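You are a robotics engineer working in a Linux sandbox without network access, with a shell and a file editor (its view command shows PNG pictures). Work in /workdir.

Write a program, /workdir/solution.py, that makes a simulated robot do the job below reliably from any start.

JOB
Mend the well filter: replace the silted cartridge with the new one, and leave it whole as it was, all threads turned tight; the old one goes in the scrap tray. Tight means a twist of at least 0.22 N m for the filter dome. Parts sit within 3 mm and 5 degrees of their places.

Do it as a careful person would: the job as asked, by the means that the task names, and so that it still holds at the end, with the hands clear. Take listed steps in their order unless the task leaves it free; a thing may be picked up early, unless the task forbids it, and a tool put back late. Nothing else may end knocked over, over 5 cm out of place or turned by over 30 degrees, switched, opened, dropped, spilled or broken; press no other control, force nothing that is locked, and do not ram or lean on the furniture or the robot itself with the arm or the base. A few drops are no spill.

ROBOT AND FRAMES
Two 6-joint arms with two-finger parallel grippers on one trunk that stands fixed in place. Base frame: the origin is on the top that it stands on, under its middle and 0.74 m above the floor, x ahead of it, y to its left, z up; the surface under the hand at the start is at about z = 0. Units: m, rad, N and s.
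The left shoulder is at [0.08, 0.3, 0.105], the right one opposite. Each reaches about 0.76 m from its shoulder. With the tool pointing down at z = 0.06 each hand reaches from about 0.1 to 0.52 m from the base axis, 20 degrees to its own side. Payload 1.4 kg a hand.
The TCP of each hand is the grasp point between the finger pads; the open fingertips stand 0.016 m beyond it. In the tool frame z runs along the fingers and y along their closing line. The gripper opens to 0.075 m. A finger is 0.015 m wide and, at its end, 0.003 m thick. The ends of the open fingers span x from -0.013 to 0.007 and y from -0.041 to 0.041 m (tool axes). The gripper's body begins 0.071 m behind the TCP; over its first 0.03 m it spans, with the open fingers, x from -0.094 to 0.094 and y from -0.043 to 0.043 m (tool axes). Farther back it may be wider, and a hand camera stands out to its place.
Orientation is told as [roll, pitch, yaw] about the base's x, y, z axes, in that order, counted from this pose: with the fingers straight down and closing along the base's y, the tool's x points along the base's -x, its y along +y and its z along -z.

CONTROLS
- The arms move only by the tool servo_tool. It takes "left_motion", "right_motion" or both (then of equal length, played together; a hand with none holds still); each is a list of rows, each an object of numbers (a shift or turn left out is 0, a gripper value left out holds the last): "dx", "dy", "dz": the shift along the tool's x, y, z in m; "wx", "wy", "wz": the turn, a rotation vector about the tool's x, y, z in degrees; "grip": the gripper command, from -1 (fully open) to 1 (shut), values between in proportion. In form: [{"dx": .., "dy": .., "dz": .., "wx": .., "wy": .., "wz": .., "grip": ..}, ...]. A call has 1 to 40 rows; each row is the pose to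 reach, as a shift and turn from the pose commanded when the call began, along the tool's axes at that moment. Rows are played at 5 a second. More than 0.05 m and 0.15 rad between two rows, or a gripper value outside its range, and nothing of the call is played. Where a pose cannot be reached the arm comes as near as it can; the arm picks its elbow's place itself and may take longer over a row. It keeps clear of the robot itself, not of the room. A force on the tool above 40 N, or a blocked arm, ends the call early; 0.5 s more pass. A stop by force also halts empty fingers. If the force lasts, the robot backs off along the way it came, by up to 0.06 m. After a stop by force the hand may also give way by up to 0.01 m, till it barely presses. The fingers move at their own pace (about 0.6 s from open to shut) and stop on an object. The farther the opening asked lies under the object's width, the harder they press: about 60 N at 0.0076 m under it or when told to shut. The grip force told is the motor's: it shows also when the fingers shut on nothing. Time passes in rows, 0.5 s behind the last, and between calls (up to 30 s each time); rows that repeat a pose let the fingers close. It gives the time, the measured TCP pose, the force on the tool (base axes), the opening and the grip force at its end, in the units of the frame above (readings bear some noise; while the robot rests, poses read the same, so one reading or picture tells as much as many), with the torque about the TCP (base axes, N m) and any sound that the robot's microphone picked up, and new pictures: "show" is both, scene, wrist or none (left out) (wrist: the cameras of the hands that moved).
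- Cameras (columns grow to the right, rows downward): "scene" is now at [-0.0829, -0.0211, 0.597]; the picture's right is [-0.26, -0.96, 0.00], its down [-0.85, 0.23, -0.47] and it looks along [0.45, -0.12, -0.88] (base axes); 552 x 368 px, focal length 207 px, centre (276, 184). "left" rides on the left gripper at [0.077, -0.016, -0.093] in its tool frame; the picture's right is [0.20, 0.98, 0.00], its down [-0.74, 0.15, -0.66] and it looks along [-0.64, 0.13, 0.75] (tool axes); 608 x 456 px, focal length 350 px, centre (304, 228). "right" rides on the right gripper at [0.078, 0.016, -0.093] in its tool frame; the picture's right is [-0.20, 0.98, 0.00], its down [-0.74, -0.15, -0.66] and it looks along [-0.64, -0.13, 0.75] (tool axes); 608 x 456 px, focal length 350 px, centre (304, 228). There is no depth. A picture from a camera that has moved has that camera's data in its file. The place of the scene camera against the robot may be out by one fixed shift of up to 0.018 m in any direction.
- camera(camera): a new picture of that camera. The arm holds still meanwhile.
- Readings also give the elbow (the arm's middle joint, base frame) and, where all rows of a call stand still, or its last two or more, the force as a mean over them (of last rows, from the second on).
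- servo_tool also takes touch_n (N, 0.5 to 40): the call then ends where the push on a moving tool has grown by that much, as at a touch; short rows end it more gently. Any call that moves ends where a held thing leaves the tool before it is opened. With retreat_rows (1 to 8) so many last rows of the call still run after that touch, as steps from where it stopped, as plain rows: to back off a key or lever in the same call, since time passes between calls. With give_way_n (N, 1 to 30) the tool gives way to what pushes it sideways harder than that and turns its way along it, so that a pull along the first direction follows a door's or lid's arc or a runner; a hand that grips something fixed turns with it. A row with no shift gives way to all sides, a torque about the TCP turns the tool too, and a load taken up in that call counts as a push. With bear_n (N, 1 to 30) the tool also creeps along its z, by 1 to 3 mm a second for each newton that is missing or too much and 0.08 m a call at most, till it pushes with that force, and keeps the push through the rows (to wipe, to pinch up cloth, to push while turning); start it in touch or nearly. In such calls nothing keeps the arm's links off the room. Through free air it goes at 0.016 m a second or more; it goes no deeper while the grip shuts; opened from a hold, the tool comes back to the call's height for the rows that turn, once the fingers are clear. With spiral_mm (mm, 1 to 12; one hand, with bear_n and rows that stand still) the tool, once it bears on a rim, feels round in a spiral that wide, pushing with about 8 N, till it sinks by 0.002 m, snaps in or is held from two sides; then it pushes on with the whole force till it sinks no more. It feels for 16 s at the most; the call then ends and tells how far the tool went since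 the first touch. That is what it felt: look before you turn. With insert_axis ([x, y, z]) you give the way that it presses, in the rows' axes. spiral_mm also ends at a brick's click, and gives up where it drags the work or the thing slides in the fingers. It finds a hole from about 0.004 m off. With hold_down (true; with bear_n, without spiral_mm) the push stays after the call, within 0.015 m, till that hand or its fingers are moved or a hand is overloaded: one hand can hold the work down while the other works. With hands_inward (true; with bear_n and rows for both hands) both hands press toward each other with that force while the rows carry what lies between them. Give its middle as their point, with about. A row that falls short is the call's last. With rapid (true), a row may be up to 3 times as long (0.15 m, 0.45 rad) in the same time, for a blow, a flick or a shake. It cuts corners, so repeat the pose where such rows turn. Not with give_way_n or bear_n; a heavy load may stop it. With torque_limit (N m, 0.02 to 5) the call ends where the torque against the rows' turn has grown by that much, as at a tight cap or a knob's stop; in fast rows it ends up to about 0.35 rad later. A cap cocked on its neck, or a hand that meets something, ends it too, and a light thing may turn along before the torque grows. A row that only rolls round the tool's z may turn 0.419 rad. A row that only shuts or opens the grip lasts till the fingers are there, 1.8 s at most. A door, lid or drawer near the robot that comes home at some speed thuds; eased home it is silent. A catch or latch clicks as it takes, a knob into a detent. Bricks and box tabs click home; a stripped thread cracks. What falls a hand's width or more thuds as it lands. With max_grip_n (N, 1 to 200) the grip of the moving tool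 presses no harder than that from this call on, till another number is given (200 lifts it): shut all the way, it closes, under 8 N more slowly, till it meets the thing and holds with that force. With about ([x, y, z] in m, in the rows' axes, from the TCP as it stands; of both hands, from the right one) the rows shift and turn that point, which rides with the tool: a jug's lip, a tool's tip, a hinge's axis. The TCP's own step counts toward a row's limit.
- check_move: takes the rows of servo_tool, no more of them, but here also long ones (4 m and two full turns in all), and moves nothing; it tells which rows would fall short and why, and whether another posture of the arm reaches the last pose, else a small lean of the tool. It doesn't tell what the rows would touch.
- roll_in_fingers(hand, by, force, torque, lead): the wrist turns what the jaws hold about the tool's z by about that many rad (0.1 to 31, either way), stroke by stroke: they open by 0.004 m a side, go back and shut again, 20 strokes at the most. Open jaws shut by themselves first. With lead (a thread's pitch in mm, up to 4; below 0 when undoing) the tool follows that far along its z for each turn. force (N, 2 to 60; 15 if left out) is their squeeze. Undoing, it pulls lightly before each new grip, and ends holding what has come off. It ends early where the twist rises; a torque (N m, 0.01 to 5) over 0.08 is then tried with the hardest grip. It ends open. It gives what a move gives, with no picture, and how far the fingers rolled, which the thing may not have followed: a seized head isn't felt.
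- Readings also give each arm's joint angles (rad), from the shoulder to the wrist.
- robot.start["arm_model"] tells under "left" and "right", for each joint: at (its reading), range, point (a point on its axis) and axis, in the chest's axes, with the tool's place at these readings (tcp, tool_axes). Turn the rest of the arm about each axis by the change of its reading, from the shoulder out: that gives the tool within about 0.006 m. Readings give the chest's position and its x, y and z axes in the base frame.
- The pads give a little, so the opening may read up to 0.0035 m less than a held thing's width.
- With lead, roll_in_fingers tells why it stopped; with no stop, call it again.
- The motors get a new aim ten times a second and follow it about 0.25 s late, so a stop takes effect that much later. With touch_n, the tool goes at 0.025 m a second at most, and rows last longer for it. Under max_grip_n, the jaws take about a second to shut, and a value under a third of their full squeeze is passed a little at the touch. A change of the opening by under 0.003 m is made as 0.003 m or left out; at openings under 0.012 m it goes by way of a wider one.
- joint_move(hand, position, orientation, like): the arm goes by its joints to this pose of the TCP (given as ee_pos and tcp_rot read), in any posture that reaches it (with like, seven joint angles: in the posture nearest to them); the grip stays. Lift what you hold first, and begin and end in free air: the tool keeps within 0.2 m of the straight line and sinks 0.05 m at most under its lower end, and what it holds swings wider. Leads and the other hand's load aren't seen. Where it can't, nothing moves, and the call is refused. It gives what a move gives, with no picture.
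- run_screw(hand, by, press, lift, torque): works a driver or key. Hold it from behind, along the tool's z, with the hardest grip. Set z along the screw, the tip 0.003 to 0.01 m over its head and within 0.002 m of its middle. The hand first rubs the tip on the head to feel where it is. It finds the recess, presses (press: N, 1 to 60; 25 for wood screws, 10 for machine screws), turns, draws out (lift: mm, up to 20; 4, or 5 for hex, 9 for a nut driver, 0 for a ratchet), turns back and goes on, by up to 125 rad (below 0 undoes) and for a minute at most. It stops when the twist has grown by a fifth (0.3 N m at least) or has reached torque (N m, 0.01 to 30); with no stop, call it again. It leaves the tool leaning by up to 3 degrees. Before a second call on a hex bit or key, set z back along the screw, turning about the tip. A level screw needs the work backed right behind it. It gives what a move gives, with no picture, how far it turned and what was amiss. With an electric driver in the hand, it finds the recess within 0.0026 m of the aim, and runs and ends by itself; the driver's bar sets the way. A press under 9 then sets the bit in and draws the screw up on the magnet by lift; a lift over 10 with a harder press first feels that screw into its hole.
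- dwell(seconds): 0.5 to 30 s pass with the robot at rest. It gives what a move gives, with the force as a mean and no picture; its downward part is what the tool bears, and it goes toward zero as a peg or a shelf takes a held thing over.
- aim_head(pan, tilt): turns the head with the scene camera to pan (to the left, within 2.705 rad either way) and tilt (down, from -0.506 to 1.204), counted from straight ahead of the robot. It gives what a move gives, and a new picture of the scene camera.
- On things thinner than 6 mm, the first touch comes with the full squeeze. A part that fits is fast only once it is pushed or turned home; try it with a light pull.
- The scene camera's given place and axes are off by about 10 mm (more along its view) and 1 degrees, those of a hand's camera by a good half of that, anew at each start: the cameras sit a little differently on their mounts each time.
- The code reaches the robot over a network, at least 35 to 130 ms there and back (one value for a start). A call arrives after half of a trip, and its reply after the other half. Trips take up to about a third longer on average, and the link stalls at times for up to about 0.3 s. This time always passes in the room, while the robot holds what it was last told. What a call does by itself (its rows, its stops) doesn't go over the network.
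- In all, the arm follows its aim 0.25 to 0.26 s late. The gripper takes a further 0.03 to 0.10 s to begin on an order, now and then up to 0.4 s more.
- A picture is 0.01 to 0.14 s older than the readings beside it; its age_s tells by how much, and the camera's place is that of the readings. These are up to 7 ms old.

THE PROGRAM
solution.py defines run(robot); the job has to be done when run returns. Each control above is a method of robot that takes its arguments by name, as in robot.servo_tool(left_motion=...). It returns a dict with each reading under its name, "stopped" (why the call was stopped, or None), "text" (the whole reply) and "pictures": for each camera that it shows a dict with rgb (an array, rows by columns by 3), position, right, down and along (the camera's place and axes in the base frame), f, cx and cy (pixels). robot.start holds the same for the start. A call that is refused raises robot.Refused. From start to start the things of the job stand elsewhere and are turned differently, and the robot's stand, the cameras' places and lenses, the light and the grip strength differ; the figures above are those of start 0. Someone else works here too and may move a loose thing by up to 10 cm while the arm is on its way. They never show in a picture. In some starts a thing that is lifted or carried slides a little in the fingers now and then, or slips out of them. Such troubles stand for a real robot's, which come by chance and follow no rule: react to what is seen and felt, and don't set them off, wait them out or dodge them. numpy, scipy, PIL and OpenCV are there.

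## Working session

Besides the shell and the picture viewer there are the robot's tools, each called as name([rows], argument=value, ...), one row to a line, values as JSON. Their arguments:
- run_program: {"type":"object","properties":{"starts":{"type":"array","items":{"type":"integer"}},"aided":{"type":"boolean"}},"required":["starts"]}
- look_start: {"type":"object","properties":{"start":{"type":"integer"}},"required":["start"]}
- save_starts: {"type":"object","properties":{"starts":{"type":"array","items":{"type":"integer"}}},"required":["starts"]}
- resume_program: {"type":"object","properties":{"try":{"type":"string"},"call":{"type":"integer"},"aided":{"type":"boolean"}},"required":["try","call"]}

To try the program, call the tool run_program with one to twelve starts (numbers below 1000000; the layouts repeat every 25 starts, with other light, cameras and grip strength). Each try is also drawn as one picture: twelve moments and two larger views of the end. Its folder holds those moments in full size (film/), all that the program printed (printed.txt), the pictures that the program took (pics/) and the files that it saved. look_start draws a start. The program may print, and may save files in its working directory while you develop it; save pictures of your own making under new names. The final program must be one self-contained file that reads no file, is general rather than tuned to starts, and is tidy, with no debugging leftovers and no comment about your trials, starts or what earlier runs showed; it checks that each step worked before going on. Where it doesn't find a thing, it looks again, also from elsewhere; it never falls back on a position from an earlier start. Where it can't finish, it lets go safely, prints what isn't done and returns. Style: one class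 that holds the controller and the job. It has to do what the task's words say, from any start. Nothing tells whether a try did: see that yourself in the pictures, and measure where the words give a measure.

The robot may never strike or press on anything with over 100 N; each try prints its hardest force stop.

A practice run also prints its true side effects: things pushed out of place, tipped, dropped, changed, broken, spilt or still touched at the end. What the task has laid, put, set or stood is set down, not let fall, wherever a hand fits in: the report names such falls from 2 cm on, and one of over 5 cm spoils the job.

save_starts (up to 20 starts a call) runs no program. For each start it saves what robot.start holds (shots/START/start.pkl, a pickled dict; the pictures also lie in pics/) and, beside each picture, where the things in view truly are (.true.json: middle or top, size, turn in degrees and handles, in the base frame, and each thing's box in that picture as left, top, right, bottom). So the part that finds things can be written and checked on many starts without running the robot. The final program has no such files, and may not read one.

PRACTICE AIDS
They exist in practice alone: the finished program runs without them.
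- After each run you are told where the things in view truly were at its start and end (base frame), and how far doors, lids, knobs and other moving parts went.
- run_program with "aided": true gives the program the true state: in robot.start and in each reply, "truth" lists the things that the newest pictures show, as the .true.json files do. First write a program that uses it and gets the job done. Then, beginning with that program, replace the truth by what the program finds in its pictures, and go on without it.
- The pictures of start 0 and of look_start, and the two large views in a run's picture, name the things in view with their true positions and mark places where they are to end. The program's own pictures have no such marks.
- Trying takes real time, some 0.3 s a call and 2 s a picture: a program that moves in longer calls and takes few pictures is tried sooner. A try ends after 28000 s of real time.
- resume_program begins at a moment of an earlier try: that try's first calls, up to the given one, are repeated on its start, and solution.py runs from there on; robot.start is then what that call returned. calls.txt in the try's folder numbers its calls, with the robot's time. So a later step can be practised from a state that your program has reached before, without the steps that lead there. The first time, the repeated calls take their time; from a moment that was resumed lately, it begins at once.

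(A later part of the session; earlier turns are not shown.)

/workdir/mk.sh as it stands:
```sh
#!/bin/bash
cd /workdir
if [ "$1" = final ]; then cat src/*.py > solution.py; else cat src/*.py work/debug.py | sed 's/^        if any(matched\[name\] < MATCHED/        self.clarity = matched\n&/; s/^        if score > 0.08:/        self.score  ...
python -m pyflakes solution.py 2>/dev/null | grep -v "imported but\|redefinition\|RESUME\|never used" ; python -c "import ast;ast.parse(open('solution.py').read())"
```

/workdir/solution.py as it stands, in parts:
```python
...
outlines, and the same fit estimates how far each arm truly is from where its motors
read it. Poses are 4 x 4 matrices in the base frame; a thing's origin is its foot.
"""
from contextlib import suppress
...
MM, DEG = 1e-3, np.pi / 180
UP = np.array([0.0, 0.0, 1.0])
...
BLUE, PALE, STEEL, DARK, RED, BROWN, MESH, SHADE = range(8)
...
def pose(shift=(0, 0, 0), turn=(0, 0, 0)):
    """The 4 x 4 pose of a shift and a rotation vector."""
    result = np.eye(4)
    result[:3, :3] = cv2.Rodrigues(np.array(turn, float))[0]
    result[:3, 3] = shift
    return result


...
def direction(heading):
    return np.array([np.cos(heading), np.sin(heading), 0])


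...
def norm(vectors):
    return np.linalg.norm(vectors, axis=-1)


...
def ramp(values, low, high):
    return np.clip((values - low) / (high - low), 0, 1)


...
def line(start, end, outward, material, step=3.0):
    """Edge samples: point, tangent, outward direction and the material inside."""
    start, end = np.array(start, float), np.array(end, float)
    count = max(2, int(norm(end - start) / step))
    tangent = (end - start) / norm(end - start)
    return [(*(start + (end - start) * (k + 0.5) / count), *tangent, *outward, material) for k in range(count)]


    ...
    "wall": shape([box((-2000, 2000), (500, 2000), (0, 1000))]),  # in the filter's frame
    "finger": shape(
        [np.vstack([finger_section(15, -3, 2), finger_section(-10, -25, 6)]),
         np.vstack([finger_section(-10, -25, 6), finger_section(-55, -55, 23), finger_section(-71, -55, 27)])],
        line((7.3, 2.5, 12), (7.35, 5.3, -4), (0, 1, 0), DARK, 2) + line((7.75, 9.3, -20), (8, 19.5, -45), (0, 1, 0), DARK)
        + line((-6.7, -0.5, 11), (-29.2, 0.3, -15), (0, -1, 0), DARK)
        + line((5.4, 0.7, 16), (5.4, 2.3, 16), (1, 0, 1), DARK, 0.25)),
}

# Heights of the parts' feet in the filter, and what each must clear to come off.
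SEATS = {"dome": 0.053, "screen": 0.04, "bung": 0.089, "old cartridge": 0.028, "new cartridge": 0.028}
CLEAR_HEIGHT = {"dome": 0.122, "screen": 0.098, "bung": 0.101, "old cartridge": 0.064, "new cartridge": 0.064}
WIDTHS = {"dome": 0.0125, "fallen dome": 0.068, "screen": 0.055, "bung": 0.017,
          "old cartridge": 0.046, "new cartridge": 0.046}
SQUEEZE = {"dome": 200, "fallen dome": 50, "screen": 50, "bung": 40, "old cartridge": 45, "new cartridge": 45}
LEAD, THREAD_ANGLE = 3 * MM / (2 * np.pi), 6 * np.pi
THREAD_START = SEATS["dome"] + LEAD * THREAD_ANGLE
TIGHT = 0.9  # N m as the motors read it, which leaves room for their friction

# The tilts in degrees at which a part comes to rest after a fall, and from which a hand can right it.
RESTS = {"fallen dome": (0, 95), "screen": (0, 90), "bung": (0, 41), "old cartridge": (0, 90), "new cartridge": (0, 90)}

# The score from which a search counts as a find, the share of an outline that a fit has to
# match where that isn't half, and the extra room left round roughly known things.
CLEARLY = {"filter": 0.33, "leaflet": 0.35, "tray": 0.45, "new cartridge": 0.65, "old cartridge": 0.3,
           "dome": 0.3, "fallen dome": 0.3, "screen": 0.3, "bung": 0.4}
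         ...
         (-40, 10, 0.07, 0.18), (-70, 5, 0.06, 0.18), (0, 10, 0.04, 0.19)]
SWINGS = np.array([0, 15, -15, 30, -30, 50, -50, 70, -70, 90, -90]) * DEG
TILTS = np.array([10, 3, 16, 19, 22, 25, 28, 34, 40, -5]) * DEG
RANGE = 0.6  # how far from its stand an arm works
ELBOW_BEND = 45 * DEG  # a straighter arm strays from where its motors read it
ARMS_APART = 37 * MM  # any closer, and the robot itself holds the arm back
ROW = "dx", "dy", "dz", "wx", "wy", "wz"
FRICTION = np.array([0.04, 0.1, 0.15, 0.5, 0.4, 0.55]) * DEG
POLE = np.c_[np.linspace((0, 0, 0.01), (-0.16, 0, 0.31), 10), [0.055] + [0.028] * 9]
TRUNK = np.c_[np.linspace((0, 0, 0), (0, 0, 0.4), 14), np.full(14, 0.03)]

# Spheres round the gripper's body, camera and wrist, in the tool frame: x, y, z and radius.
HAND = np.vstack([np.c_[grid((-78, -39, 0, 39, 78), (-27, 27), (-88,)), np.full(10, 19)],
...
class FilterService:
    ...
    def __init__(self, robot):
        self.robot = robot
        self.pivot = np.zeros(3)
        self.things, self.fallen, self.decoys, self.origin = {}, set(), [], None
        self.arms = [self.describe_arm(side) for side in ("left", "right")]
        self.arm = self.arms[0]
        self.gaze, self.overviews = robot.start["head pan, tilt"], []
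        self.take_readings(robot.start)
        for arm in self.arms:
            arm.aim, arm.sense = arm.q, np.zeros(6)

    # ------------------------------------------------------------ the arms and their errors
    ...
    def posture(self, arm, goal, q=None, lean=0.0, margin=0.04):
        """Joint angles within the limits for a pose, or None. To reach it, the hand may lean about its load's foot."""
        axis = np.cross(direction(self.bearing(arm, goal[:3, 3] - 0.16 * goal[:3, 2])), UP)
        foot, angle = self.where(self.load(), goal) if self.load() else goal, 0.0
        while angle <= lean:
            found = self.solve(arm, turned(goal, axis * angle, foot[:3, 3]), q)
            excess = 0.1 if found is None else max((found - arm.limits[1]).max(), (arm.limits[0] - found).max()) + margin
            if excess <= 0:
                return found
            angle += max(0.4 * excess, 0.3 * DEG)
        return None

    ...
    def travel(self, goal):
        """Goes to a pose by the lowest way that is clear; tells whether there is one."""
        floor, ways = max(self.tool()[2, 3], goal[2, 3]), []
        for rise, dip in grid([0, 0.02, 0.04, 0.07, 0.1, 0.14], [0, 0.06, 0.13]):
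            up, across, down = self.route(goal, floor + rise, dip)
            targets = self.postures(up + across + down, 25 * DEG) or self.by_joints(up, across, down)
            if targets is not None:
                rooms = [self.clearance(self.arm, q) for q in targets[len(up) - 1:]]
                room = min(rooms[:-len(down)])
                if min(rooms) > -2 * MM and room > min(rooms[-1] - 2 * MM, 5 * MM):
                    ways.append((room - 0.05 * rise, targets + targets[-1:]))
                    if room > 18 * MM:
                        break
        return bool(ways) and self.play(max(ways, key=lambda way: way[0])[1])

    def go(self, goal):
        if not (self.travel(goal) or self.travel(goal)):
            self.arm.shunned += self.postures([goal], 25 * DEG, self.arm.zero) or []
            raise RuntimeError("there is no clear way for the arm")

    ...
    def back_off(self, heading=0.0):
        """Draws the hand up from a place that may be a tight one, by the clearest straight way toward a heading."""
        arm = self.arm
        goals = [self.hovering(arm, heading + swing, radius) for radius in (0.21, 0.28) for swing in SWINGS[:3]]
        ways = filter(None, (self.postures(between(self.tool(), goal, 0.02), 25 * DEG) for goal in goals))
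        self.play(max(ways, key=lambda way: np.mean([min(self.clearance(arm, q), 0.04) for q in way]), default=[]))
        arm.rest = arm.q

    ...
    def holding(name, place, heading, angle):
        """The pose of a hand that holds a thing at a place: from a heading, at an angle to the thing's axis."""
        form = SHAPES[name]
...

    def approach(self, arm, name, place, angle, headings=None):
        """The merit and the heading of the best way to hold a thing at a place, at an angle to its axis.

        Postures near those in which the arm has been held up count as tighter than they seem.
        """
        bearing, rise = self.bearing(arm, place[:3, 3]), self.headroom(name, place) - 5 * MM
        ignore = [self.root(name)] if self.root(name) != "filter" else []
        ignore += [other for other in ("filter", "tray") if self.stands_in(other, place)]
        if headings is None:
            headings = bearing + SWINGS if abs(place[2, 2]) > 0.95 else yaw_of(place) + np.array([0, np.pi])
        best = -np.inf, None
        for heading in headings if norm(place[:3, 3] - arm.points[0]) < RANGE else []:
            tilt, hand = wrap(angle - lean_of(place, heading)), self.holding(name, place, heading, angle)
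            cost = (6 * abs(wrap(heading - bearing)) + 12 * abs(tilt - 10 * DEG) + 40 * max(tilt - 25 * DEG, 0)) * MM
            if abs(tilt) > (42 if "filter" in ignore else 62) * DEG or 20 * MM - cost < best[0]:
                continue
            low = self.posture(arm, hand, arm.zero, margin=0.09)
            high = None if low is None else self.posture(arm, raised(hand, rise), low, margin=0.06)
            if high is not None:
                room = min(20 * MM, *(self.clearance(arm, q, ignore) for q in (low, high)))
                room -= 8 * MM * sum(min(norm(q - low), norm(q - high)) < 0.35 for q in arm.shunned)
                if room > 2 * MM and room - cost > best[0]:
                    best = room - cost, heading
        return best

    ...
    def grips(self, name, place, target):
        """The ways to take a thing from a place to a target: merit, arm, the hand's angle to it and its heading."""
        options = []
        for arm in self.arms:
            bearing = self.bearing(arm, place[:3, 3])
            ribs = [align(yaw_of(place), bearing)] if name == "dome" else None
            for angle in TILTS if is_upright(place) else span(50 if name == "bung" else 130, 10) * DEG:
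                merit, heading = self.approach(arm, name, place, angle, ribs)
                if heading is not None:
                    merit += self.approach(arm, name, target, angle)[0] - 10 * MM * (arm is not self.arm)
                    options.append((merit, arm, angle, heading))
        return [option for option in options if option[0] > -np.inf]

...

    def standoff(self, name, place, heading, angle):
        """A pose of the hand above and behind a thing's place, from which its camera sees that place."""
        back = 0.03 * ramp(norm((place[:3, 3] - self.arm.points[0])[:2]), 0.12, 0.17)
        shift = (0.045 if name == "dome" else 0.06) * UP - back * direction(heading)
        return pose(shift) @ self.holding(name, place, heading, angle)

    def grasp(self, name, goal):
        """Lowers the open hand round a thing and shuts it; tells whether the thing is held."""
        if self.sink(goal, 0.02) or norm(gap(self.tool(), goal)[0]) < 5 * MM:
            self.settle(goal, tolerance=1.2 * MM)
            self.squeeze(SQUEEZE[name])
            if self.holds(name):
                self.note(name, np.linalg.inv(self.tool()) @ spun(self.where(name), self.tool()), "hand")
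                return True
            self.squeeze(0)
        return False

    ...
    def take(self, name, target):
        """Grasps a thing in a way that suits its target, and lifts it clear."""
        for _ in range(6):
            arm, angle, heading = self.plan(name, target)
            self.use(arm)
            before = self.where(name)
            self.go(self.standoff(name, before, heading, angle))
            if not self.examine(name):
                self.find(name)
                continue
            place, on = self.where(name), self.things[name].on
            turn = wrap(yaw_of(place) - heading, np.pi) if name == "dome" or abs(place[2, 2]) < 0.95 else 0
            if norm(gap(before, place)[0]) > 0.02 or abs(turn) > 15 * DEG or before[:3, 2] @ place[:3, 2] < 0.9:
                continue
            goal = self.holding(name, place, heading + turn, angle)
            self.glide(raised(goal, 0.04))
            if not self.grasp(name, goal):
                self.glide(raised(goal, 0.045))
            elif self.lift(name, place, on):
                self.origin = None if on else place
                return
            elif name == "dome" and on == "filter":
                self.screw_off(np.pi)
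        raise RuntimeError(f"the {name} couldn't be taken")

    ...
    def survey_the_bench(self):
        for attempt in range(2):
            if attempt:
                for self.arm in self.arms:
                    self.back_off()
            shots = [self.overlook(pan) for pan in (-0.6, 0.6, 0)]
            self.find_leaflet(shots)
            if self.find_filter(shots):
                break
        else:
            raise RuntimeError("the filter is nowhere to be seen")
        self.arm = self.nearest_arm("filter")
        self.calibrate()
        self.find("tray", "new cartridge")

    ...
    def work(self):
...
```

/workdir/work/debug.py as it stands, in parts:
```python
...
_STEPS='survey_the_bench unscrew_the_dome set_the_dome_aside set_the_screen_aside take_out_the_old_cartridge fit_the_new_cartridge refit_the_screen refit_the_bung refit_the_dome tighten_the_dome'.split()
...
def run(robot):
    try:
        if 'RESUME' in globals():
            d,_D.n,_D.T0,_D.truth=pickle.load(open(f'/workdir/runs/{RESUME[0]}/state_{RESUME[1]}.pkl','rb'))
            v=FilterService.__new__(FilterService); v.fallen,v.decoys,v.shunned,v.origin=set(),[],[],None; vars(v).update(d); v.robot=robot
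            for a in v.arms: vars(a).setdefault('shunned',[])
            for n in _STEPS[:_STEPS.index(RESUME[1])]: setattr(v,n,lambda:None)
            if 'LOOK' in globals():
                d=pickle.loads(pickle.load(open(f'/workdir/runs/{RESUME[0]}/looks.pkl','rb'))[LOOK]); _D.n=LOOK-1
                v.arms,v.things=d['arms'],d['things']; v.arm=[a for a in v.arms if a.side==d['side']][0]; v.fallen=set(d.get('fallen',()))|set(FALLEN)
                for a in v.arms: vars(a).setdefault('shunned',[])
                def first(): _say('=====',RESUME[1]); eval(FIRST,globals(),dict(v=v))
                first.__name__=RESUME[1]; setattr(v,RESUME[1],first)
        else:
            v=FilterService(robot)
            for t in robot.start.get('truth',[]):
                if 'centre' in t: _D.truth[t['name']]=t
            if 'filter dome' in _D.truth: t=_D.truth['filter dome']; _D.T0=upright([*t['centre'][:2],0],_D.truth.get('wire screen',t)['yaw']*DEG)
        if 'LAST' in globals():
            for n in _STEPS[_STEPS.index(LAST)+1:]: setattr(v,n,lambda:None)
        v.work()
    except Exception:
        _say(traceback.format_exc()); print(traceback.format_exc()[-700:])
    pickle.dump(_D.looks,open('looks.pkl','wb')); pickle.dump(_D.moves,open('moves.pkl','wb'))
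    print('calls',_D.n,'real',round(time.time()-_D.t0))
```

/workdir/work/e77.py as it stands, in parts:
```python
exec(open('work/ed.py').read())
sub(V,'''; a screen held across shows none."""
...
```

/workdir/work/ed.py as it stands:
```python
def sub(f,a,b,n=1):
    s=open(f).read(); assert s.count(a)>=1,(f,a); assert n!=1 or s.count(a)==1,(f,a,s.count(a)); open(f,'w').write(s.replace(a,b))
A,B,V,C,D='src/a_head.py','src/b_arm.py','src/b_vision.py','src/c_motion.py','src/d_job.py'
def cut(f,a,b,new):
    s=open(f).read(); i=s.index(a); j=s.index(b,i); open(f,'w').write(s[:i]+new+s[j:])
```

```bash
cd /workdir; cat > work/e200.py <<'E'
exec(open('work/ed.py').read())
sub(C,"if min(rooms) > -2 * MM and room > min(rooms[-1] - 2 * MM, 5 * MM):","if min(rooms) > -2 * MM and room > min(rooms[0] - 1 * MM, rooms[-1] - 2 * MM, 5 * MM):")
sub(C,'''        """Goes to a pose by the lowest way that is clear; tells whether there is one."""''','''        """Goes to a pose by the lowest way that is clear, or no tighter than its ends; tells whether there is one."""''')
sub(C,'''                if heading is not None:
                    merit += self''','''                if heading is not None and self.posture(
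                        arm, self.standoff(arm, name, place, heading, angle), arm.zero, 25 * DEG) is not None:
                    merit += self''')
sub(C,'''    def approach(self, arm,''','''    def standoff(self, arm, name, place, heading, angle):
        """A pose of the hand above and behind a thing's place, from which its camera sees that place."""
        back = 0.03 * ramp(norm((place[:3, 3] - arm.points[0])[:2]), 0.12, 0.17)
        shift = (0.045 if name == "dome" else 0.06) * UP - back * direction(heading)
        return pose(shift) @ self.holding(name, place, heading, angle)

    def approach(self, arm,''')
cut(D,"    def standoff(self","    def grasp(self","")
sub(D,"self.go(self.standoff(name, before","self.go(self.standoff(arm, name, before")
sub(C,'''            excess = 0.1 if found is None else max((found - arm.limits[1]).max(), (arm.limits[0] - found).max()) + margin
''','''            excess = 0.1 if found is None else np.max([found - arm.limits[1], arm.limits[0] - found]) + margin
''')
sub(A,'''        line((7.3, 2.5, 12), (7.35, 5.3, -4), (0, 1, 0), DARK, 2) + line((7.75, 9.3, -20), (8, 19.5, -45), (0, 1, 0), DARK)
''','''        line((7.3, 2.5, 12), (7.35, 5.3, -4), (0, 1, 0), DARK, 2)
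        + line((7.75, 9.3, -20), (8, 19.5, -45), (0, 1, 0), DARK)
''')
sub(A,'''read it. Poses are 4 x 4 matrices in the base frame; a thing's origin is its foot.
''','''read it. A part that slips out of the fingers is searched for, stood up and taken anew.
Poses are 4 x 4 matrices in the base frame; a thing's origin is its foot.
''')
cut(B,"\n\n# Heights of the parts' feet","# The tilts in degrees",'''
# Heights of the parts' feet in the filter, and what each must clear to come off.
SEATS = {"dome": 0.053, "screen": 0.04, "bung": 0.089, "old cartridge": 0.028, "new cartridge": 0.028}
CLEAR_HEIGHT = {"dome": 0.122, "screen": 0.098, "bung": 0.101, "old cartridge": 0.064, "new cartridge": 0.064}

# The opening that the fingers read when they hold a part, and how hard they press it.
WIDTHS = {"dome": 0.0125, "fallen dome": 0.068, "screen": 0.055, "bung": 0.017,
          "old cartridge": 0.046, "new cartridge": 0.046}
SQUEEZE = {"dome": 200, "fallen dome": 50, "screen": 50, "bung": 40, "old cartridge": 45, "new cartridge": 45}

# The dome's thread: its rise for each radian, its length, and the height of the dome's foot at its start.
LEAD, THREAD_ANGLE = 3 * MM / (2 * np.pi), 6 * np.pi
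THREAD_START = SEATS["dome"] + LEAD * THREAD_ANGLE
TIGHT = 0.9  # N m as the motors read it, which leaves room for their friction

''')
sub(B,'''RESTS = {"fallen dome": (0, 95), "screen": (0, 90), "bung": (0, 41), "old cartridge": (0, 90), "new cartridge": (0, 90)}''','''RESTS = {"fallen dome": (0, 95), "screen": (0, 90), "bung": (0, 41),
         "old cartridge": (0, 90), "new cartridge": (0, 90)}''')
sub(B,'''SWINGS = np.array(''','''
# The hand's headings, counted from the arm's bearing, and its tilts that are tried for a grip.
SWINGS = np.array(''')
sub(B,'''RANGE = 0.6 ''','''
RANGE = 0.6 ''')
sub(B,'''FRICTION = np.array([0.04, 0.1, 0.15, 0.5, 0.4, 0.55]) * DEG
POLE''','''FRICTION = np.array([0.04, 0.1, 0.15, 0.5, 0.4, 0.55]) * DEG  # how far each joint trails its aim

# Spheres round the head's pole and the trunk, in the base frame: x, y, z and radius.
POLE''')
sub(B,"# Spheres round the gripper's body, camera and wrist, in the tool frame: x, y, z and radius.","# Spheres round the gripper's body, camera and wrist, in the tool frame, and round a finger.")
sub(D,'''                for self.arm in self.arms:
                    self.back_off()''','''                for arm in self.arms:
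                    self.arm = arm
                    self.back_off()''')
E
python work/e200.py; grep -n "standoff" src/*.py work/debug.py; ./mk.sh; python - <<'E'
s=open('/workdir/solution.py').read(); i=s.index('"finger": shape'); print(s[i:i+1200])
E
```

```text
src/c_motion.py:238:    def standoff(self, arm, name, place, heading, angle):
src/c_motion.py:288:                        arm, self.standoff(arm, name, place, heading, angle), arm.zero, 25 * DEG) is not None:
src/d_job.py:230:            self.go(self.standoff(arm, name, before, heading, angle))
"finger": shape(
        [np.vstack([finger_section(15, -3, 2), finger_section(-10, -25, 6)]),
         np.vstack([finger_section(-10, -25, 6), finger_section(-55, -55, 23), finger_section(-71, -55, 27)])],
        line((7.3, 2.5, 12), (7.35, 5.3, -4), (0, 1, 0), DARK, 2)
        + line((7.75, 9.3, -20), (8, 19.5, -45), (0, 1, 0), DARK)
        + line((-6.7, -0.5, 11), (-29.2, 0.3, -15), (0, -1, 0), DARK)
        + line((5.4, 0.7, 16), (5.4, 2.3, 16), (1, 0, 1), DARK, 0.25)),
}

# Heights of the parts' feet in the filter, and what each must clear to come off.
SEATS = {"dome": 0.053, "screen": 0.04, "bung": 0.089, "old cartridge": 0.028, "new cartridge": 0.028}
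CLEAR_HEIGHT = {"dome": 0.122, "screen": 0.098, "bung": 0.101, "old cartridge": 0.064, "new cartridge": 0.064}

# The opening that the fingers read when they hold a part, and how hard they press it.
WIDTHS = {"dome": 0.0125, "fallen dome": 0.068, "screen": 0.055, "bung": 0.017,
          "old cartridge": 0.046, "new cartridge": 0.046}
SQUEEZE = {"dome": 200, "fallen dome": 50, "screen": 50, "bung": 40, "old cartridge": 45, "new cartridge": 45}

# The dome's thread: its rise for each radian, its length, and the height of the d
```

run_program(starts=[311,312,313,314,315,316,317,318,319,320,321,322])

```text
start 311: the program ran to its end; ended at 627 s after 348 calls; force stops 0; side effects: none; picture: runs/062_start311/film.png
truly, at the start (base frame, m): new cartridge middle [0.35, -0.326, 0.035], turned 155.0 degrees; wire screen middle [0.247, -0.177, 0.071], turned -45.0 degrees; filter dome middle [0.247, -0.177, 0.102], turned -45.0 degrees; scrap tray middle [0.537, -0.438, 0.018], turned -45.0 degrees; leaflet middle [0.54, -0.011, 0.133], turned -43.0 degrees
truly, at the end (base frame, m): wire screen middle [0.247, -0.176, 0.071], turned 8.0 degrees; filter dome middle [0.247, -0.177, 0.102], turned 32.0 degrees; silted cartridge middle [0.49, -0.419, 0.039], turned -92.0 degrees; leaflet middle [0.54, -0.011, 0.133], turned -43.0 degrees; scrap tray middle [0.537, -0.438, 0.018], turned -45.0 degrees
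calls 348 real 1434

start 312: the program ran to its end; ended at 632 s after 341 calls; force stops 0; side effects: none; picture: runs/062_start312/film.png
truly, at the start (base frame, m): new cartridge middle [0.414, -0.323, 0.035], turned 115.0 degrees; wire screen middle [0.247, -0.177, 0.071], turned -45.0 degrees; filter dome middle [0.247, -0.177, 0.102], turned -45.0 degrees; scrap tray middle [0.537, -0.438, 0.018], turned -45.0 degrees; leaflet middle [0.607, -0.177, 0.133], turned -58.0 degrees
truly, at the end (base frame, m): wire screen middle [0.249, -0.176, 0.07], turned -46.0 degrees; filter dome middle [0.247, -0.177, 0.102], turned 34.0 degrees; silted cartridge middle [0.486, -0.419, 0.039], turned -92.0 degrees; leaflet middle [0.607, -0.177, 0.133], turned -58.0 degrees; scrap tray middle [0.537, -0.438, 0.018], turned -45.0 degrees
calls 341 real 1492

start 313: the program ran to its end; ended at 607 s after 333 calls; force stops 0; side effects: none; picture: runs/062_start313/film.png
truly, at the start (base frame, m): new cartridge middle [0.438, -0.327, 0.035], turned 163.0 degrees; wire screen middle [0.283, -0.212, 0.071], turned -45.0 degrees; filter dome middle [0.283, -0.212, 0.102], turned -41.0 degrees; leaflet middle [0.475, -0.101, 0.133], turned -50.0 degrees; scrap tray middle [0.573, -0.474, 0.018], turned -45.0 degrees
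truly, at the end (base frame, m): wire screen middle [0.284, -0.212, 0.071], turned -44.0 degrees; filter dome middle [0.283, -0.212, 0.102], turned 20.0 degrees; silted cartridge middle [0.518, -0.452, 0.039], turned -86.0 degrees; scrap tray middle [0.573, -0.474, 0.018], turned -45.0 degrees; leaflet middle [0.475, -0.101, 0.133], turned -50.0 degrees
calls 333 real 1420

start 314: the program ran to its end; ended at 613 s after 341 calls; force stops 0; side effects: none; picture: runs/062_start314/film.png
truly, at the start (base frame, m): new cartridge middle [0.239, -0.369, 0.035], turned 46.0 degrees; wire screen middle [0.247, -0.177, 0.071], turned -45.0 degrees; filter dome middle [0.247, -0.177, 0.102], turned -45.0 degrees; scrap tray middle [0.537, -0.438, 0.018], turned -45.0 degrees; leaflet middle [0.584, -0.111, 0.133], turned -37.0 degrees
truly, at the end (base frame, m): wire screen middle [0.249, -0.176, 0.071], turned -43.0 degrees; filter dome middle [0.247, -0.177, 0.102], turned 34.0 degrees; silted cartridge middle [0.489, -0.418, 0.039], turned -87.0 degrees; scrap tray middle [0.537, -0.438, 0.018], turned -45.0 degrees; leaflet middle [0.584, -0.111, 0.133], turned -37.0 degrees
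calls 341 real 1480

start 315: the program ran to its end; ended at 619 s after 359 calls; force stops 0; side effects: none; picture: runs/062_start315/film.png
truly, at the start (base frame, m): new cartridge middle [0.319, 0.386, 0.035], turned 40.0 degrees; wire screen middle [0.389, 0.318, 0.071], turned -135.0 degrees; sealing bung middle [0.389, 0.318, 0.106], turned -135.0 degrees; filter dome middle [0.389, 0.318, 0.102], turned -135.0 degrees; silted cartridge middle [0.389, 0.318, 0.063], turned -135.0 degrees; scrap top [0.214, 0.1, 0.004], turned 126.0 degrees; scrap tray middle [0.214, 0.1, 0.018], turned 126.0 degrees; leaflet middle [0.569, 0.02, 0.133], turned -148.0 degrees; seal grease box middle [0.159, -0.499, 0.028], turned -120.0 degrees
truly, at the end (base frame, m): wire screen middle [0.39, 0.318, 0.071], turned -147.0 degrees; filter dome middle [0.389, 0.318, 0.102], turned 5.0 degrees; silted cartridge middle [0.214, 0.1, 0.039], turned 172.0 degrees; scrap tray middle [0.214, 0.1, 0.018], turned 126.0 degrees; leaflet middle [0.569, 0.02, 0.133], turned -148.0 degrees; seal grease box middle [0.159, -0.499, 0.028], turned -120.0 degrees
calls 359 real 1387

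start 316: the program ran to its end; ended at 697 s after 367 calls; force stops 0; side effects: none; picture: runs/062_start316/film.png
truly, at the start (base frame, m): new cartridge middle [0.224, -0.141, 0.035], turned 113.0 degrees; wire screen middle [0.25, 0.1, 0.071], turned -90.0 degrees; filter dome middle [0.25, 0.1, 0.102], turned -90.0 degrees; scrap top [0.27, -0.29, 0.004], turned -90.0 degrees; scrap tray middle [0.27, -0.29, 0.018], turned -90.0 degrees; leaflet middle [0.598, 0.035, 0.133], turned -99.0 degrees; seal grease box middle [0.665, -0.64, 0.028], turned -75.0 degrees
truly, at the end (base frame, m): wire screen middle [0.251, 0.1, 0.071], turned -89.0 degrees; filter dome middle [0.25, 0.1, 0.102], turned -51.0 degrees; silted cartridge middle [0.287, -0.289, 0.039], turned -158.0 degrees; scrap top [0.27, -0.29, 0.004], turned -90.0 degrees; scrap tray middle [0.27, -0.29, 0.018], turned -90.0 degrees; leaflet middle [0.598, 0.035, 0.133], turned -99.0 degrees
calls 367 real 1575

start 317: the program ran to its end; ended at 623 s after 345 calls; force stops 0; side effects: none; picture: runs/062_start317/film.png
truly, at the start (base frame, m): new cartridge middle [0.364, -0.36, 0.035], turned -145.0 degrees; wire screen middle [0.212, -0.212, 0.071], turned -45.0 degrees; filter dome middle [0.212, -0.212, 0.102], turned -45.0 degrees; scrap top [0.502, -0.474, 0.004], turned -45.0 degrees; leaflet middle [0.571, -0.137, 0.133], turned -57.0 degrees; scrap tray middle [0.502, -0.474, 0.018], turned -45.0 degrees
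truly, at the end (base frame, m): wire screen middle [0.212, -0.211, 0.071], turned -97.0 degrees; filter dome middle [0.212, -0.212, 0.102], turned 34.0 degrees; silted cartridge middle [0.457, -0.457, 0.039], turned -155.0 degrees; leaflet middle [0.571, -0.137, 0.133], turned -57.0 degrees; scrap tray middle [0.502, -0.474, 0.018], turned -45.0 degrees
calls 345 real 1504

start 318: the program ran to its end; ended at 628 s after 347 calls; force stops 0; side effects: none; picture: runs/062_start318/film.png
truly, at the start (base frame, m): new cartridge middle [0.497, -0.208, 0.035], turned 24.0 degrees; wire screen middle [0.247, -0.177, 0.071], turned -45.0 degrees; filter dome middle [0.247, -0.177, 0.102], turned -45.0 degrees; scrap top [0.537, -0.438, 0.004], turned -45.0 degrees; scrap tray middle [0.537, -0.438, 0.018], turned -45.0 degrees; leaflet middle [0.523, 0.021, 0.133], turned -37.0 degrees
truly, at the end (base frame, m): wire screen middle [0.247, -0.176, 0.071], turned -45.0 degrees; filter dome middle [0.247, -0.177, 0.102], turned 29.0 degrees; silted cartridge middle [0.488, -0.419, 0.039], turned -107.0 degrees; leaflet middle [0.523, 0.021, 0.133], turned -37.0 degrees; scrap tray middle [0.537, -0.438, 0.018], turned -45.0 degrees
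calls 347 real 1355

start 319: the program ran to its end; ended at 643 s after 368 calls; force stops 0; side effects: none; picture: runs/062_start319/film.png
truly, at the start (base frame, m): new cartridge middle [0.377, -0.293, 0.035], turned 62.0 degrees; wire screen middle [0.247, -0.177, 0.071], turned -45.0 degrees; filter dome middle [0.247, -0.177, 0.102], turned -45.0 degrees; scrap top [0.537, -0.438, 0.004], turned -45.0 degrees; scrap tray middle [0.537, -0.438, 0.018], turned -45.0 degrees; leaflet middle [0.544, -0.06, 0.133], turned -47.0 degrees
truly, at the end (base frame, m): wire screen middle [0.248, -0.177, 0.071], turned -15.0 degrees; filter dome middle [0.247, -0.177, 0.102], turned 29.0 degrees; silted cartridge middle [0.493, -0.411, 0.027], turned -106.0 degrees; leaflet middle [0.544, -0.06, 0.133], turned -47.0 degrees; scrap tray middle [0.534, -0.442, 0.018], turned -43.0 degrees
Trying again, because the old cartridge slipped out of the fingers.
calls 368 real 1428

start 320: the program ran to its end; ended at 604 s after 343 calls; force stops 0; side effects: none; picture: runs/062_start320/film.png
truly, at the start (base frame, m): new cartridge middle [0.382, -0.275, 0.035], turned 130.0 degrees; wire screen middle [0.247, -0.177, 0.071], turned -45.0 degrees; filter dome middle [0.247, -0.177, 0.102], turned -45.0 degrees; scrap tray middle [0.537, -0.438, 0.018], turned -45.0 degrees; leaflet middle [0.519, 0.043, 0.133], turned -45.0 degrees
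truly, at the end (base frame, m): wire screen middle [0.249, -0.177, 0.071], turned -15.0 degrees; filter dome middle [0.247, -0.177, 0.102], turned 30.0 degrees; silted cartridge middle [0.486, -0.419, 0.039], turned -91.0 degrees; scrap tray middle [0.537, -0.438, 0.018], turned -45.0 degrees; leaflet middle [0.519, 0.043, 0.133], turned -45.0 degrees
calls 343 real 1293

start 321: the program ran to its end; ended at 667 s after 347 calls; force stops 0; side effects: none; picture: runs/062_start321/film.png
truly, at the start (base frame, m): new cartridge middle [0.124, -0.012, 0.035], turned 46.0 degrees; wire screen middle [0.25, 0.1, 0.071], turned -90.0 degrees; filter dome middle [0.25, 0.1, 0.102], turned -90.0 degrees; scrap top [0.27, -0.29, 0.004], turned -90.0 degrees; scrap tray middle [0.27, -0.29, 0.018], turned -90.0 degrees; leaflet middle [0.536, 0.077, 0.133], turned -85.0 degrees; seal grease box middle [0.665, -0.64, 0.028], turned -75.0 degrees
truly, at the end (base frame, m): wire screen middle [0.251, 0.101, 0.071], turned -162.0 degrees; filter dome middle [0.25, 0.1, 0.102], turned -54.0 degrees; silted cartridge middle [0.288, -0.289, 0.039], turned -172.0 degrees; scrap top [0.27, -0.29, 0.004], turned -90.0 degrees; scrap tray middle [0.27, -0.29, 0.018], turned -90.0 degrees; leaflet middle [0.536, 0.077, 0.133], turned -85.0 degrees
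calls 347 real 1388

start 322: the program ran to its end; ended at 662 s after 348 calls; force stops 0; side effects: none; picture: runs/062_start322/film.png
truly, at the start (base frame, m): new cartridge middle [0.324, 0.051, 0.035], turned 137.0 degrees; wire screen middle [0.2, 0.15, 0.071], turned -90.0 degrees; filter dome middle [0.2, 0.15, 0.102], turned -90.0 degrees; scrap top [0.22, -0.24, 0.004], turned -90.0 degrees; leaflet middle [0.517, 0.148, 0.133], turned -79.0 degrees; scrap tray middle [0.22, -0.24, 0.018], turned -90.0 degrees; seal grease box middle [0.615, -0.59, 0.028], turned -75.0 degrees
truly, at the end (base frame, m): wire screen middle [0.201, 0.15, 0.071], turned -89.0 degrees; filter dome middle [0.2, 0.15, 0.102], turned -43.0 degrees; silted cartridge middle [0.242, -0.217, 0.039], turned -73.0 degrees; scrap top [0.22, -0.24, 0.004], turned -90.0 degrees; scrap tray middle [0.22, -0.24, 0.018], turned -90.0 degrees; leaflet middle [0.517, 0.148, 0.133], turned -79.0 degrees; seal grease box middle [0.615, -0.59, 0.028], turned -75.0 degrees
calls 348 real 1387
```

```bash
cd /workdir; cat chk.sh; ./chk.sh 062; rm -rf work/src_062; cp -r src work/src_062
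```

```text
#!/bin/bash
# chk.sh 040: odd messages in a batch
cd /workdir; python - "$1" <<'P'
import glob,re,sys,collections
for f in sorted(glob.glob(f'runs/{sys.argv[1]}_start*/log.txt')):
    C=collections.Counter(); s=open(f).read()
    for l in s.split('\n'):
        m=re.search(r' w [0-9.]+ (.*)',l)
        if m:
            t=re.sub(r'<[^>]*>','',m.group(1)).strip()
            if t and not re.search('changed by as much|torque grew',t): C[re.sub(r'-?[0-9.]+','#',t)[:70]]+=1
    C['fit False']=s.count('fit False'); C['FIND']=s.count(' FIND ')-1; C['notravel']=s.count('travel -> False'); C['nograsp']=s.count('grasp -> False'); C['nolift']=s.count('lift -> False'); C['spiral']=s.count('spiral_mm')
    mz=re.findall(r'Mz ([-\d.]+) w 0.01',s)
    print(f.split('/')[1],'Mz',mz[-1:],{k:v for k,v in C.items() if v})
P
062_start311 Mz ['1.2'] {}
062_start312 Mz ['1.04'] {}
062_start313 Mz ['1.06'] {}
062_start314 Mz ['1.06'] {}
062_start315 Mz ['1.07'] {}
062_start316 Mz ['1.14'] {'the right tool went since the first touch: [#, #, #]': 1, 'spiral': 1}
062_start317 Mz ['1.2'] {}
062_start318 Mz ['1.06'] {}
062_start319 Mz ['1.24'] {'stopped in row # (right hand): the held thing left the tool; the comma': 1, 'fit False': 1}
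062_start320 Mz ['1.08'] {}
062_start321 Mz ['1.14'] {}
062_start322 Mz ['1.26'] {}
```

View /workdir/runs/062_start319/film.png

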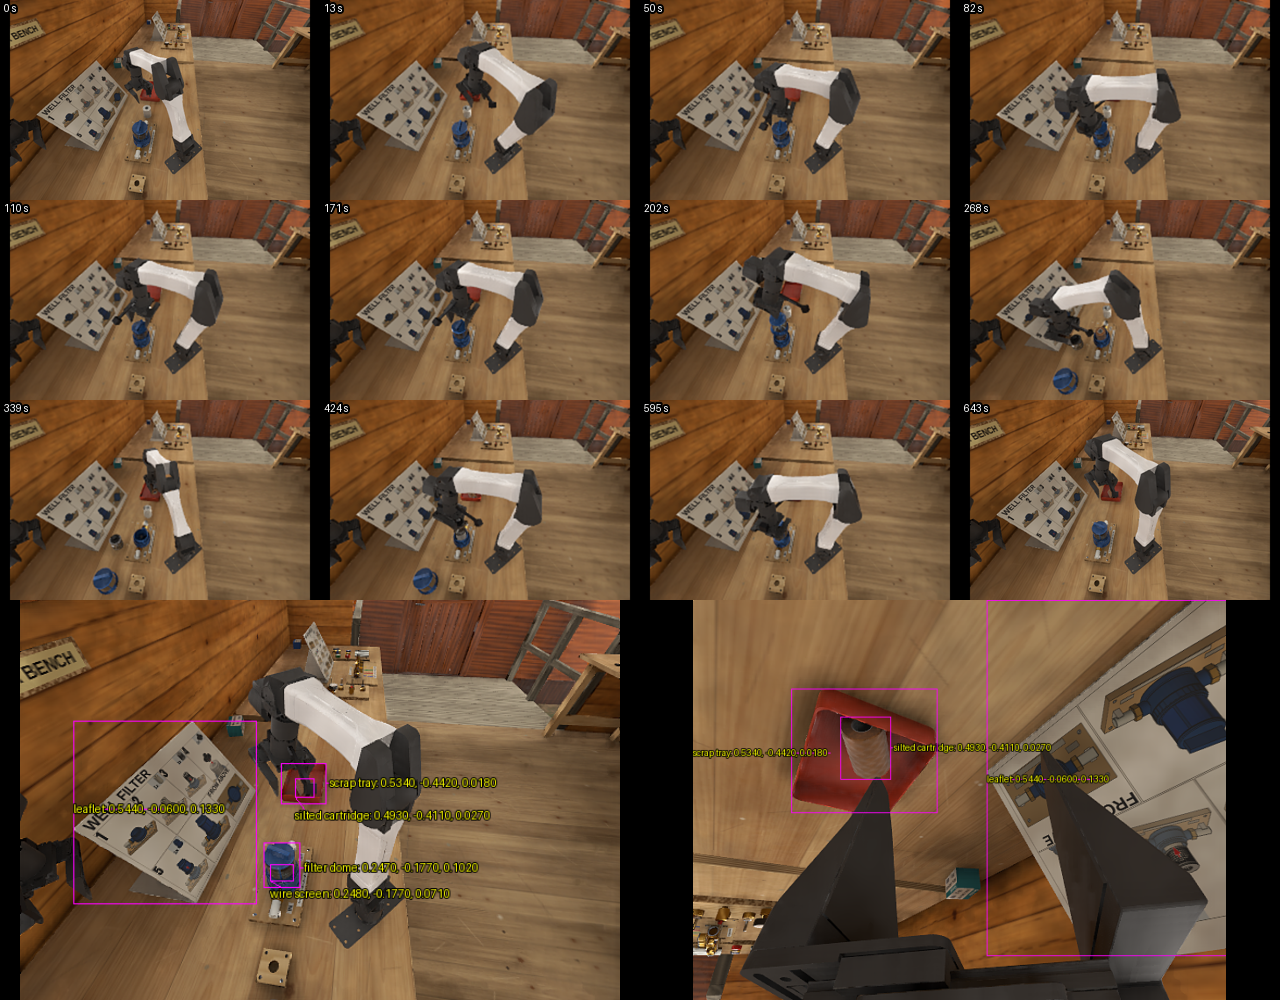

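```bash
cd /workdir; n=$(grep "left the tool" runs/062_start319/log.txt | cut -d' ' -f1); echo $n; awk -v a=$((n-6)) -v b=$((n+36)) '$1>=a && $1<=b' runs/062_start319/log.txt | sed 's/  */ /g' | grep -v "search" | cut -c1-170 | grep -v "^[0-9]* t=.*touch_n" | head -60
```

```text
169
163 t=292 r n=4 [-0.8 -0.1 96.1] yaw 30 tilt 10.3 F [ 1 -1 -4] Mz -0.02 w 0.0459 
164 t=293 r n=3 [ -0.1 -0.5 104.9] yaw 29 tilt 10.2 F [-3 0 -4] Mz 0.04 w 0.0459 
165 t=295 r n=4 [ 0.4 0.3 114. ] yaw 29 tilt 10.2 F [-6 -2 -4] Mz 0.02 w 0.0459 
166 t=296 r n=4 [ -1. -1.5 123.3] yaw 29 tilt 9.8 F [-1 1 -4] Mz -0.02 w 0.0459 
167 t=298 r n=4 [ -0.4 0. 134.3] yaw 29 tilt 10.3 F [-2 -3 -4] Mz 0.02 w 0.0459 
167 PARK old cartridge @[ 495.1 -432.8 4. ] [908s]
167 BRING old cartridge @[ 495.1 -432.8 4. ] [908s]
168 inhand old cartridge 0.37 slid [-0.6 0. 0. ] 0.0 was now 
169 t=302 r n=20 [ 183.2 -116.9 158.4] yaw -0 tilt 10.6 F [-2 1 -1] Mz -0.11 w 0.007 stopped in row 11 (right hand): the held thing left the tool; the commanded pose is n
169 RECOVER old cartridge [918s]
169 FREE_HAND [918s]
170 t=303 r n=2 [ 183.2 -117.2 158.6] yaw -0 tilt 10.7 F [0 0 1] Mz 0.0 w 0.0748 
171 t=304 r n=2 [ 186.2 -118.2 188.6] yaw -1 tilt 11.6 F [-7 0 -4] Mz -0.03 w 0.0748 
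171 RETIRE [923s]
172 t=306 r n=9 [ 100. -107.4 209.6] yaw 0 tilt 15.8 F [ 6 -1 5] Mz 0.04 w 0.0748 
172 TRACK_DOWN old cartridge [925s]
173 t=309 r n=12 [ 193.8 -229. 137.8] yaw -17 tilt 9.9 F [10 -2 3] Mz -0.05 w 0.0748 
174 fit True {'filter': 0.0, 'tray': 0.86} tool [-0.1 -0.2 0.3] moved [-0.4 1.4 -0. ] 
175 not_red -> 0.001
176 t=312 r n=10 [ 86.4 -113.5 142.3] yaw -1 tilt 8.8 F [ 6 -1 3] Mz 0.06 w 0.0748 
177 fit False {'filter': 0.36, 'old ca': 0.38} tool [0. 0. 0.] moved [0. 0. 0.] 
177 study old cartridge True [0.07, 0.21, 0.5] [225.6 -75.4 24. ] axis [-7.8 6.3 0. ] 
177 SCRAP_PLACE [938s]
178 t=316 r n=10 [ 195.2 -227.8 142. ] yaw -17 tilt 11.4 F [-6 1 -2] Mz -0.01 w 0.0748 
179 fit True {'filter': 0.0, 'tray': 0.86} tool [ 0.1 -0.1 0.4] moved [-1.7 1. -0. ] 
179 scrap_place -> @[ 528.7 -443.2 28. ]
179 TAKE old cartridge @[ 528.7 -443.2 28. ] [945s]
179 plan -> (right -1.571 5.600)
180 t=320 r n=15 [182.7 -41.9 81.3] yaw -39 tilt 0.7 F [8 1 1] Mz 0.07 w 0.0748 
181 study old cartridge True [0.7, 0.26, 0.67] [226. -75.7 24. ] axis [-7.8 6.3 0. ] 
182 t=322 r n=2 [209.5 -60.2 65.9] yaw -40 tilt 0.3 F [-9 -1 -1] Mz -0.06 w 0.0748 
182 GRASP old cartridge @[ 455.1 -252.3 24. ] [955s]
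186 t=328 r n=1 [206.6 -62. 23.3] yaw -39 tilt 0.5 F [-7 -1 0] Mz -0.09 w 0.0748 
187 t=329 r n=2 [207.1 -61.6 24.1] yaw -39 tilt 0.7 F [-9 -2 -1] Mz -0.07 w 0.0748 
188 t=331 r n=4 max_grip_n=45 [207.3 -61.8 24.1] yaw -39 tilt 0.7 F [-4 1 1] Mz -0.08 w 0.047 
188 LIFT old cartridge @[ 500.2 -288.8 24. ] None [965s]
189 t=332 r n=3 [207.5 -61.4 31.3] yaw -39 tilt 0.7 F [-5 -1 -2] Mz -0.1 w 0.047 
190 t=333 r n=3 [206.6 -62. 37.8] yaw -39 tilt 0.7 F [ 1 0 -5] Mz -0.06 w 0.047 
191 t=335 r n=4 [208.1 -61.8 47.9] yaw -39 tilt 0.6 F [ 0 1 -5] Mz -0.07 w 0.047 
191 PARK old cartridge @[ 528.7 -443.2 28. ] [972s]
191 BRING old cartridge @[ 528.7 -443.2 28. ] [972s]
192 inhand old cartridge 0.37 slid [0. 0. 0.] 0.0 was now 
193 t=339 r n=15 [ 225. -237.1 73.9] yaw -17 tilt 0.8 F [-11 4 -4] Mz -0.07 w 0.047 
194 inhand old cartridge 0.37 slid [0. 0. 0.] 0.0 was now 
194 bring -> (-0.297 shot)
194 fit True {'tray': 0.89} tool [ 0.1 0.1 -1.4] moved [-2.4 0.7 0. ] 
194 not_red -> 0.012
194 LOWER old cartridge @[ 528.7 -443.2 28. ] -0.297 [983s]
195 t=340 r n=2 [ 226.6 -234.9 63.8] yaw -17 tilt 0.5 F [ 6 -2 1] Mz -0.05 w 0.047 
196 t=341 r n=2 [ 227.6 -235.2 64.6] yaw -17 tilt 0.7 F [12 -3 0] Mz -0.07 w 0.047 
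197 t=342 r n=2 [ 226. -235.4 66. ] yaw -17 tilt 0.7 F [12 -4 1] Mz -0.08 w 0.047 
202 t=348 r n=5 bear_n=8 [ 225.4 -235.7 25.4] yaw -18 tilt 0.3 F [-1 0 8] Mz 0.12 w 0.0464 
202 bear -> 0.005
202 LET_GO old cartridge @[ 528.7 -443.2 28. ] tray [1001s]
203 t=350 r n=2 [ 227.3 -236.7 23.1] yaw -18 tilt 0.7 F [-1 0 2] Mz 0.03 w 0.0751 
204 t=351 r n=5 [ 227.3 -236.4 32.5] yaw -18 tilt 0.8 F [-3 1 -4] Mz 0.06 w 0.0751 
205 t=353 r n=6 [ 227.4 -236.5 50.9] yaw -18 tilt 0.9 F [-4 0 -2] Mz 0.05 w 0.0751 
```

```bash
cd /workdir; ls runs/062_start319 | grep -v "^fit\|^study\|^state" ; for f in runs/0{41,43,53,56,62}_start*/printed.txt runs/0{3,4}*_start*/printed.txt; do if grep -q "slipped" $f; then d=$(dirname $f); if ! grep -q "DROP" $d/log.txt; then echo $d $(grep "slipped" $f | sed 's/Trying again, because the//; s/slipped out of the fingers.//' | tr '\n' ' ') $(grep -c Stopped $f); fi; fi; done | sort -u | head -40
```

```text
calls.txt
film
film.png
log.txt
looks.pkl
moves.pkl
pics
printed.txt
solution.py
runs/031_start101 dome 1
runs/032_start127 old cartridge dome 1
runs/032_start141 dome 1
runs/033_start128 dome 0
runs/039_start213 old cartridge 1
runs/040_start211 dome dome 0
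runs/040_start216 screen 1
runs/043_start277 dome 0
runs/043_start280 old cartridge 1
runs/043_start281 old cartridge 1
runs/044_start281 old cartridge 0
runs/046_start100 screen 0
runs/046_start102 Stopped, because the screen Not done: set the screen aside, take out the old cartridge, fit the new cartridge, refit the screen, refit the bung, <lambda>, <lambda>, scrap the old cartridge 1
runs/046_start104 screen 1
runs/046_start105 screen 1
runs/046_start107 screen 1
runs/046_start109 old cartridge new cartridge 1
runs/046_start110 screen 0
runs/046_start112 old cartridge new cartridge 1
runs/046_start114 screen old cartridge 0
runs/046_start117 old cartridge new cartridge 0
runs/046_start119 screen 0
runs/046_start121 old cartridge new cartridge 1
runs/053_start294 dome 0
runs/056_start300 dome 0
runs/056_start310 dome 1
runs/062_start319 old cartridge 0
```

```bash
cd /workdir; cat mkd.sh; cat work/drop*.py 2>/dev/null | head -60; for r in 031_start101 032_start127 032_start141 033_start128 039_start213 040_start211 040_start216 043_start277 043_start280 043_start281 053_start294 056_start300 056_start310 062_start319; do echo $r $(grep -h "left the tool" runs/$r/log.txt | sed 's/  */ /g' | sed 's/ F \[.*stopped in/ /; s/(.*//' | cut -c1-110 | tr '\n' '|'); done
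```

```text
#!/bin/bash
# mkd.sh "SEED=0;GATHER=1;DROPS=[...]" [RUN STEP]
cd /workdir; ./mk.sh $2 $3; cat work/drop.py >> solution.py; echo "$1" >> solution.py

# ======================================================== practice harness: lets parts fall
import random
_DROP=Record(on=False,names=[])
def _callD(old,v,control,**k):
    if _DROP.on and control=='servo_tool':
        rows=k[v.arm.side+'_motion']; _DROP.on=False
        n=random.randint(min(3,len(rows)-1),max(min(11,len(rows)-3),3)); rows[:]=rows[:n+1]+[dict(rows[min(n,len(rows)-1)])]
        for r in rows[max(n-1,0):]: r['grip']=-1
        r=old(v,control,**k); r['stopped']='left'; _DROP.n=len(rows); return r
    return old(v,control,**k)
_wrap('call',_callD)
def _bringD(old,v,name,target):
    if _DROP.names and _DROP.names[0]==name: _DROP.names.pop(0); _DROP.on=True
    elif _DROP.names and _DROP.names[0]=='skip '+name: _DROP.names.pop(0)
    return old(v,name,target)
_wrap('bring',_bringD)
def _workD(old,v):
    random.seed(int(abs(v.robot.start['left_ee_pos'][2])*1e6)+SEED)
    _DROP.names=list(random.choice(DROPS)); _say('drops',_DROP.names)
    if not GATHER: return old(v)
    v.survey_the_bench(); v.unscrew_the_dome(); v.set_the_dome_aside()
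    v.set_on("screen", v.seat("screen"), "filter"); v.note("bung", pose(SEATS["bung"] * UP), "screen")
    def lose(name,dest):
        try: t=dest(); v.take(name,t); v.bring(name,t)
        except RuntimeError as e: _say('lost',name,e)
        v.free_hand(); v.retire(); v.overlook()
        for n in v.stack(name)+[name]: v.things.pop(n)
    lose('screen',lambda:v.parking('screen'))
    v.set_on("old cartridge", v.seat("old cartridge"), "filter")
    lose('old cartridge',v.scrap_place)
    lose('new cartridge',lambda:v.seat('new cartridge'))
    for s in v.lookouts(): pass
    for n in ('screen','bung','old cartridge','new cartridge'):
        t=_true(v,n); _say('TRUE',n,t,_D.truth.get(_TN[n][0]))
        if t is None or t[0][2]<-0.05: continue
        print(n,np.round(t[0]*1e3),t[1])
        p=t[0]*[1,1,0]; b=v.bearing(v.arm,p)
        for g in (v.viewpoint(p),hand_pose(p+0.11*UP-0.03*direction(b),b,12*DEG),hand_pose(p+0.11*UP-0.03*direction(b+1),b+1,10*DEG)):
            if v.travel(g): _say('CLOSE',n); v.look(); v.overlook()
    v.retire(); v.overlook(); pickle.dump({n:(_true(v,n),_D.truth.get(_TN[n][0])) for n in _TN},open('final.pkl','wb'))
_wrap('work',_workD)
031_start101 98 t=201 r n=5 [ -1. 0.1 181.4] yaw 47 tilt 19.1 row 5 |
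032_start127 159 t=314 r n=5 [ 1.4 -0.5 122.4] yaw 62 tilt 10.6 row 5 |305 t=597 r n=3 [-66.3 214.1 120.9] yaw 76 tilt 22.7 row 3 |
032_start141 255 t=448 l n=3 [-142.7 -21. 121.7] yaw -78 tilt 19.4 row 3 |295 t=507 l n=16 [ 21.8 -8.5 159.8] yaw 53 tilt 5.7 row 16 |
033_start128 94 t=195 r n=5 [ 0.9 -0.6 207.8] yaw 32 tilt 22.9 row 5 |
039_start213 158 t=298 r n=19 [ 184.3 -138.6 155.7] yaw -10 tilt 19.9 row 11 |
040_start211 95 t=198 r n=5 [ -0.7 -1.2 231.9] yaw 36 tilt 21.7 row 5 |258 t=443 r n=5 [ -35.2 -195.4 121.4] yaw -63 tilt 22.2 row 5 |
040_start216 132 t=248 l n=17 [ 97.6 174.9 156.2] yaw -7 tilt 9.0 row 10 |
043_start277 269 t=503 r n=19 [-71.2 210. 189. ] yaw 76 tilt 22.7 row 4 |
043_start280 166 t=305 r n=25 [128.8 -65.2 175.7] yaw 10 tilt 10.5 row 11 |
043_start281 161 t=305 r n=22 [ 178.1 -124.5 156.6] yaw -2 tilt 10.7 row 12 |
053_start294 97 t=203 r n=5 [ 0.9 0.8 187.9] yaw 50 tilt 18.6 row 5 |
056_start300 282 t=506 l n=4 [ 96.3 200.4 120.5] yaw 1 tilt 19.9 row 4 |
056_start310 249 t=428 r n=18 [ 0.8 177.1 252.5] yaw 62 tilt 22.6 row 8 |
062_start319 169 t=302 r n=20 [ 183.2 -116.9 158.4] yaw -0 tilt 10.6 row 11 |
```

```bash
cd /workdir; python - <<'E'
exec(open('work/ed.py').read())
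sub('work/debug.py',"""setattr(v,n,lambda:None)
        v.work()""","""setattr(v,n,lambda:None)
            if _STEPS.index(LAST)<4: v.scrap_the_old_cartridge=lambda:None
        v.work()""")
E
./mkd.sh "SEED=7;GATHER=0;LAST='refit_the_bung';DROPS=[['old cartridge'],['old cartridge'],['old cartridge'],['new cartridge'],['screen'],['skip screen','screen']]"; tail -3 solution.py
```

```text
    v.retire(); v.overlook(); pickle.dump({n:(_true(v,n),_D.truth.get(_TN[n][0])) for n in _TN},open('final.pkl','wb'))
_wrap('work',_workD)
SEED=7;GATHER=0;LAST='refit_the_bung';DROPS=[['old cartridge'],['old cartridge'],['old cartridge'],['new cartridge'],['screen'],['skip screen','screen']]
```

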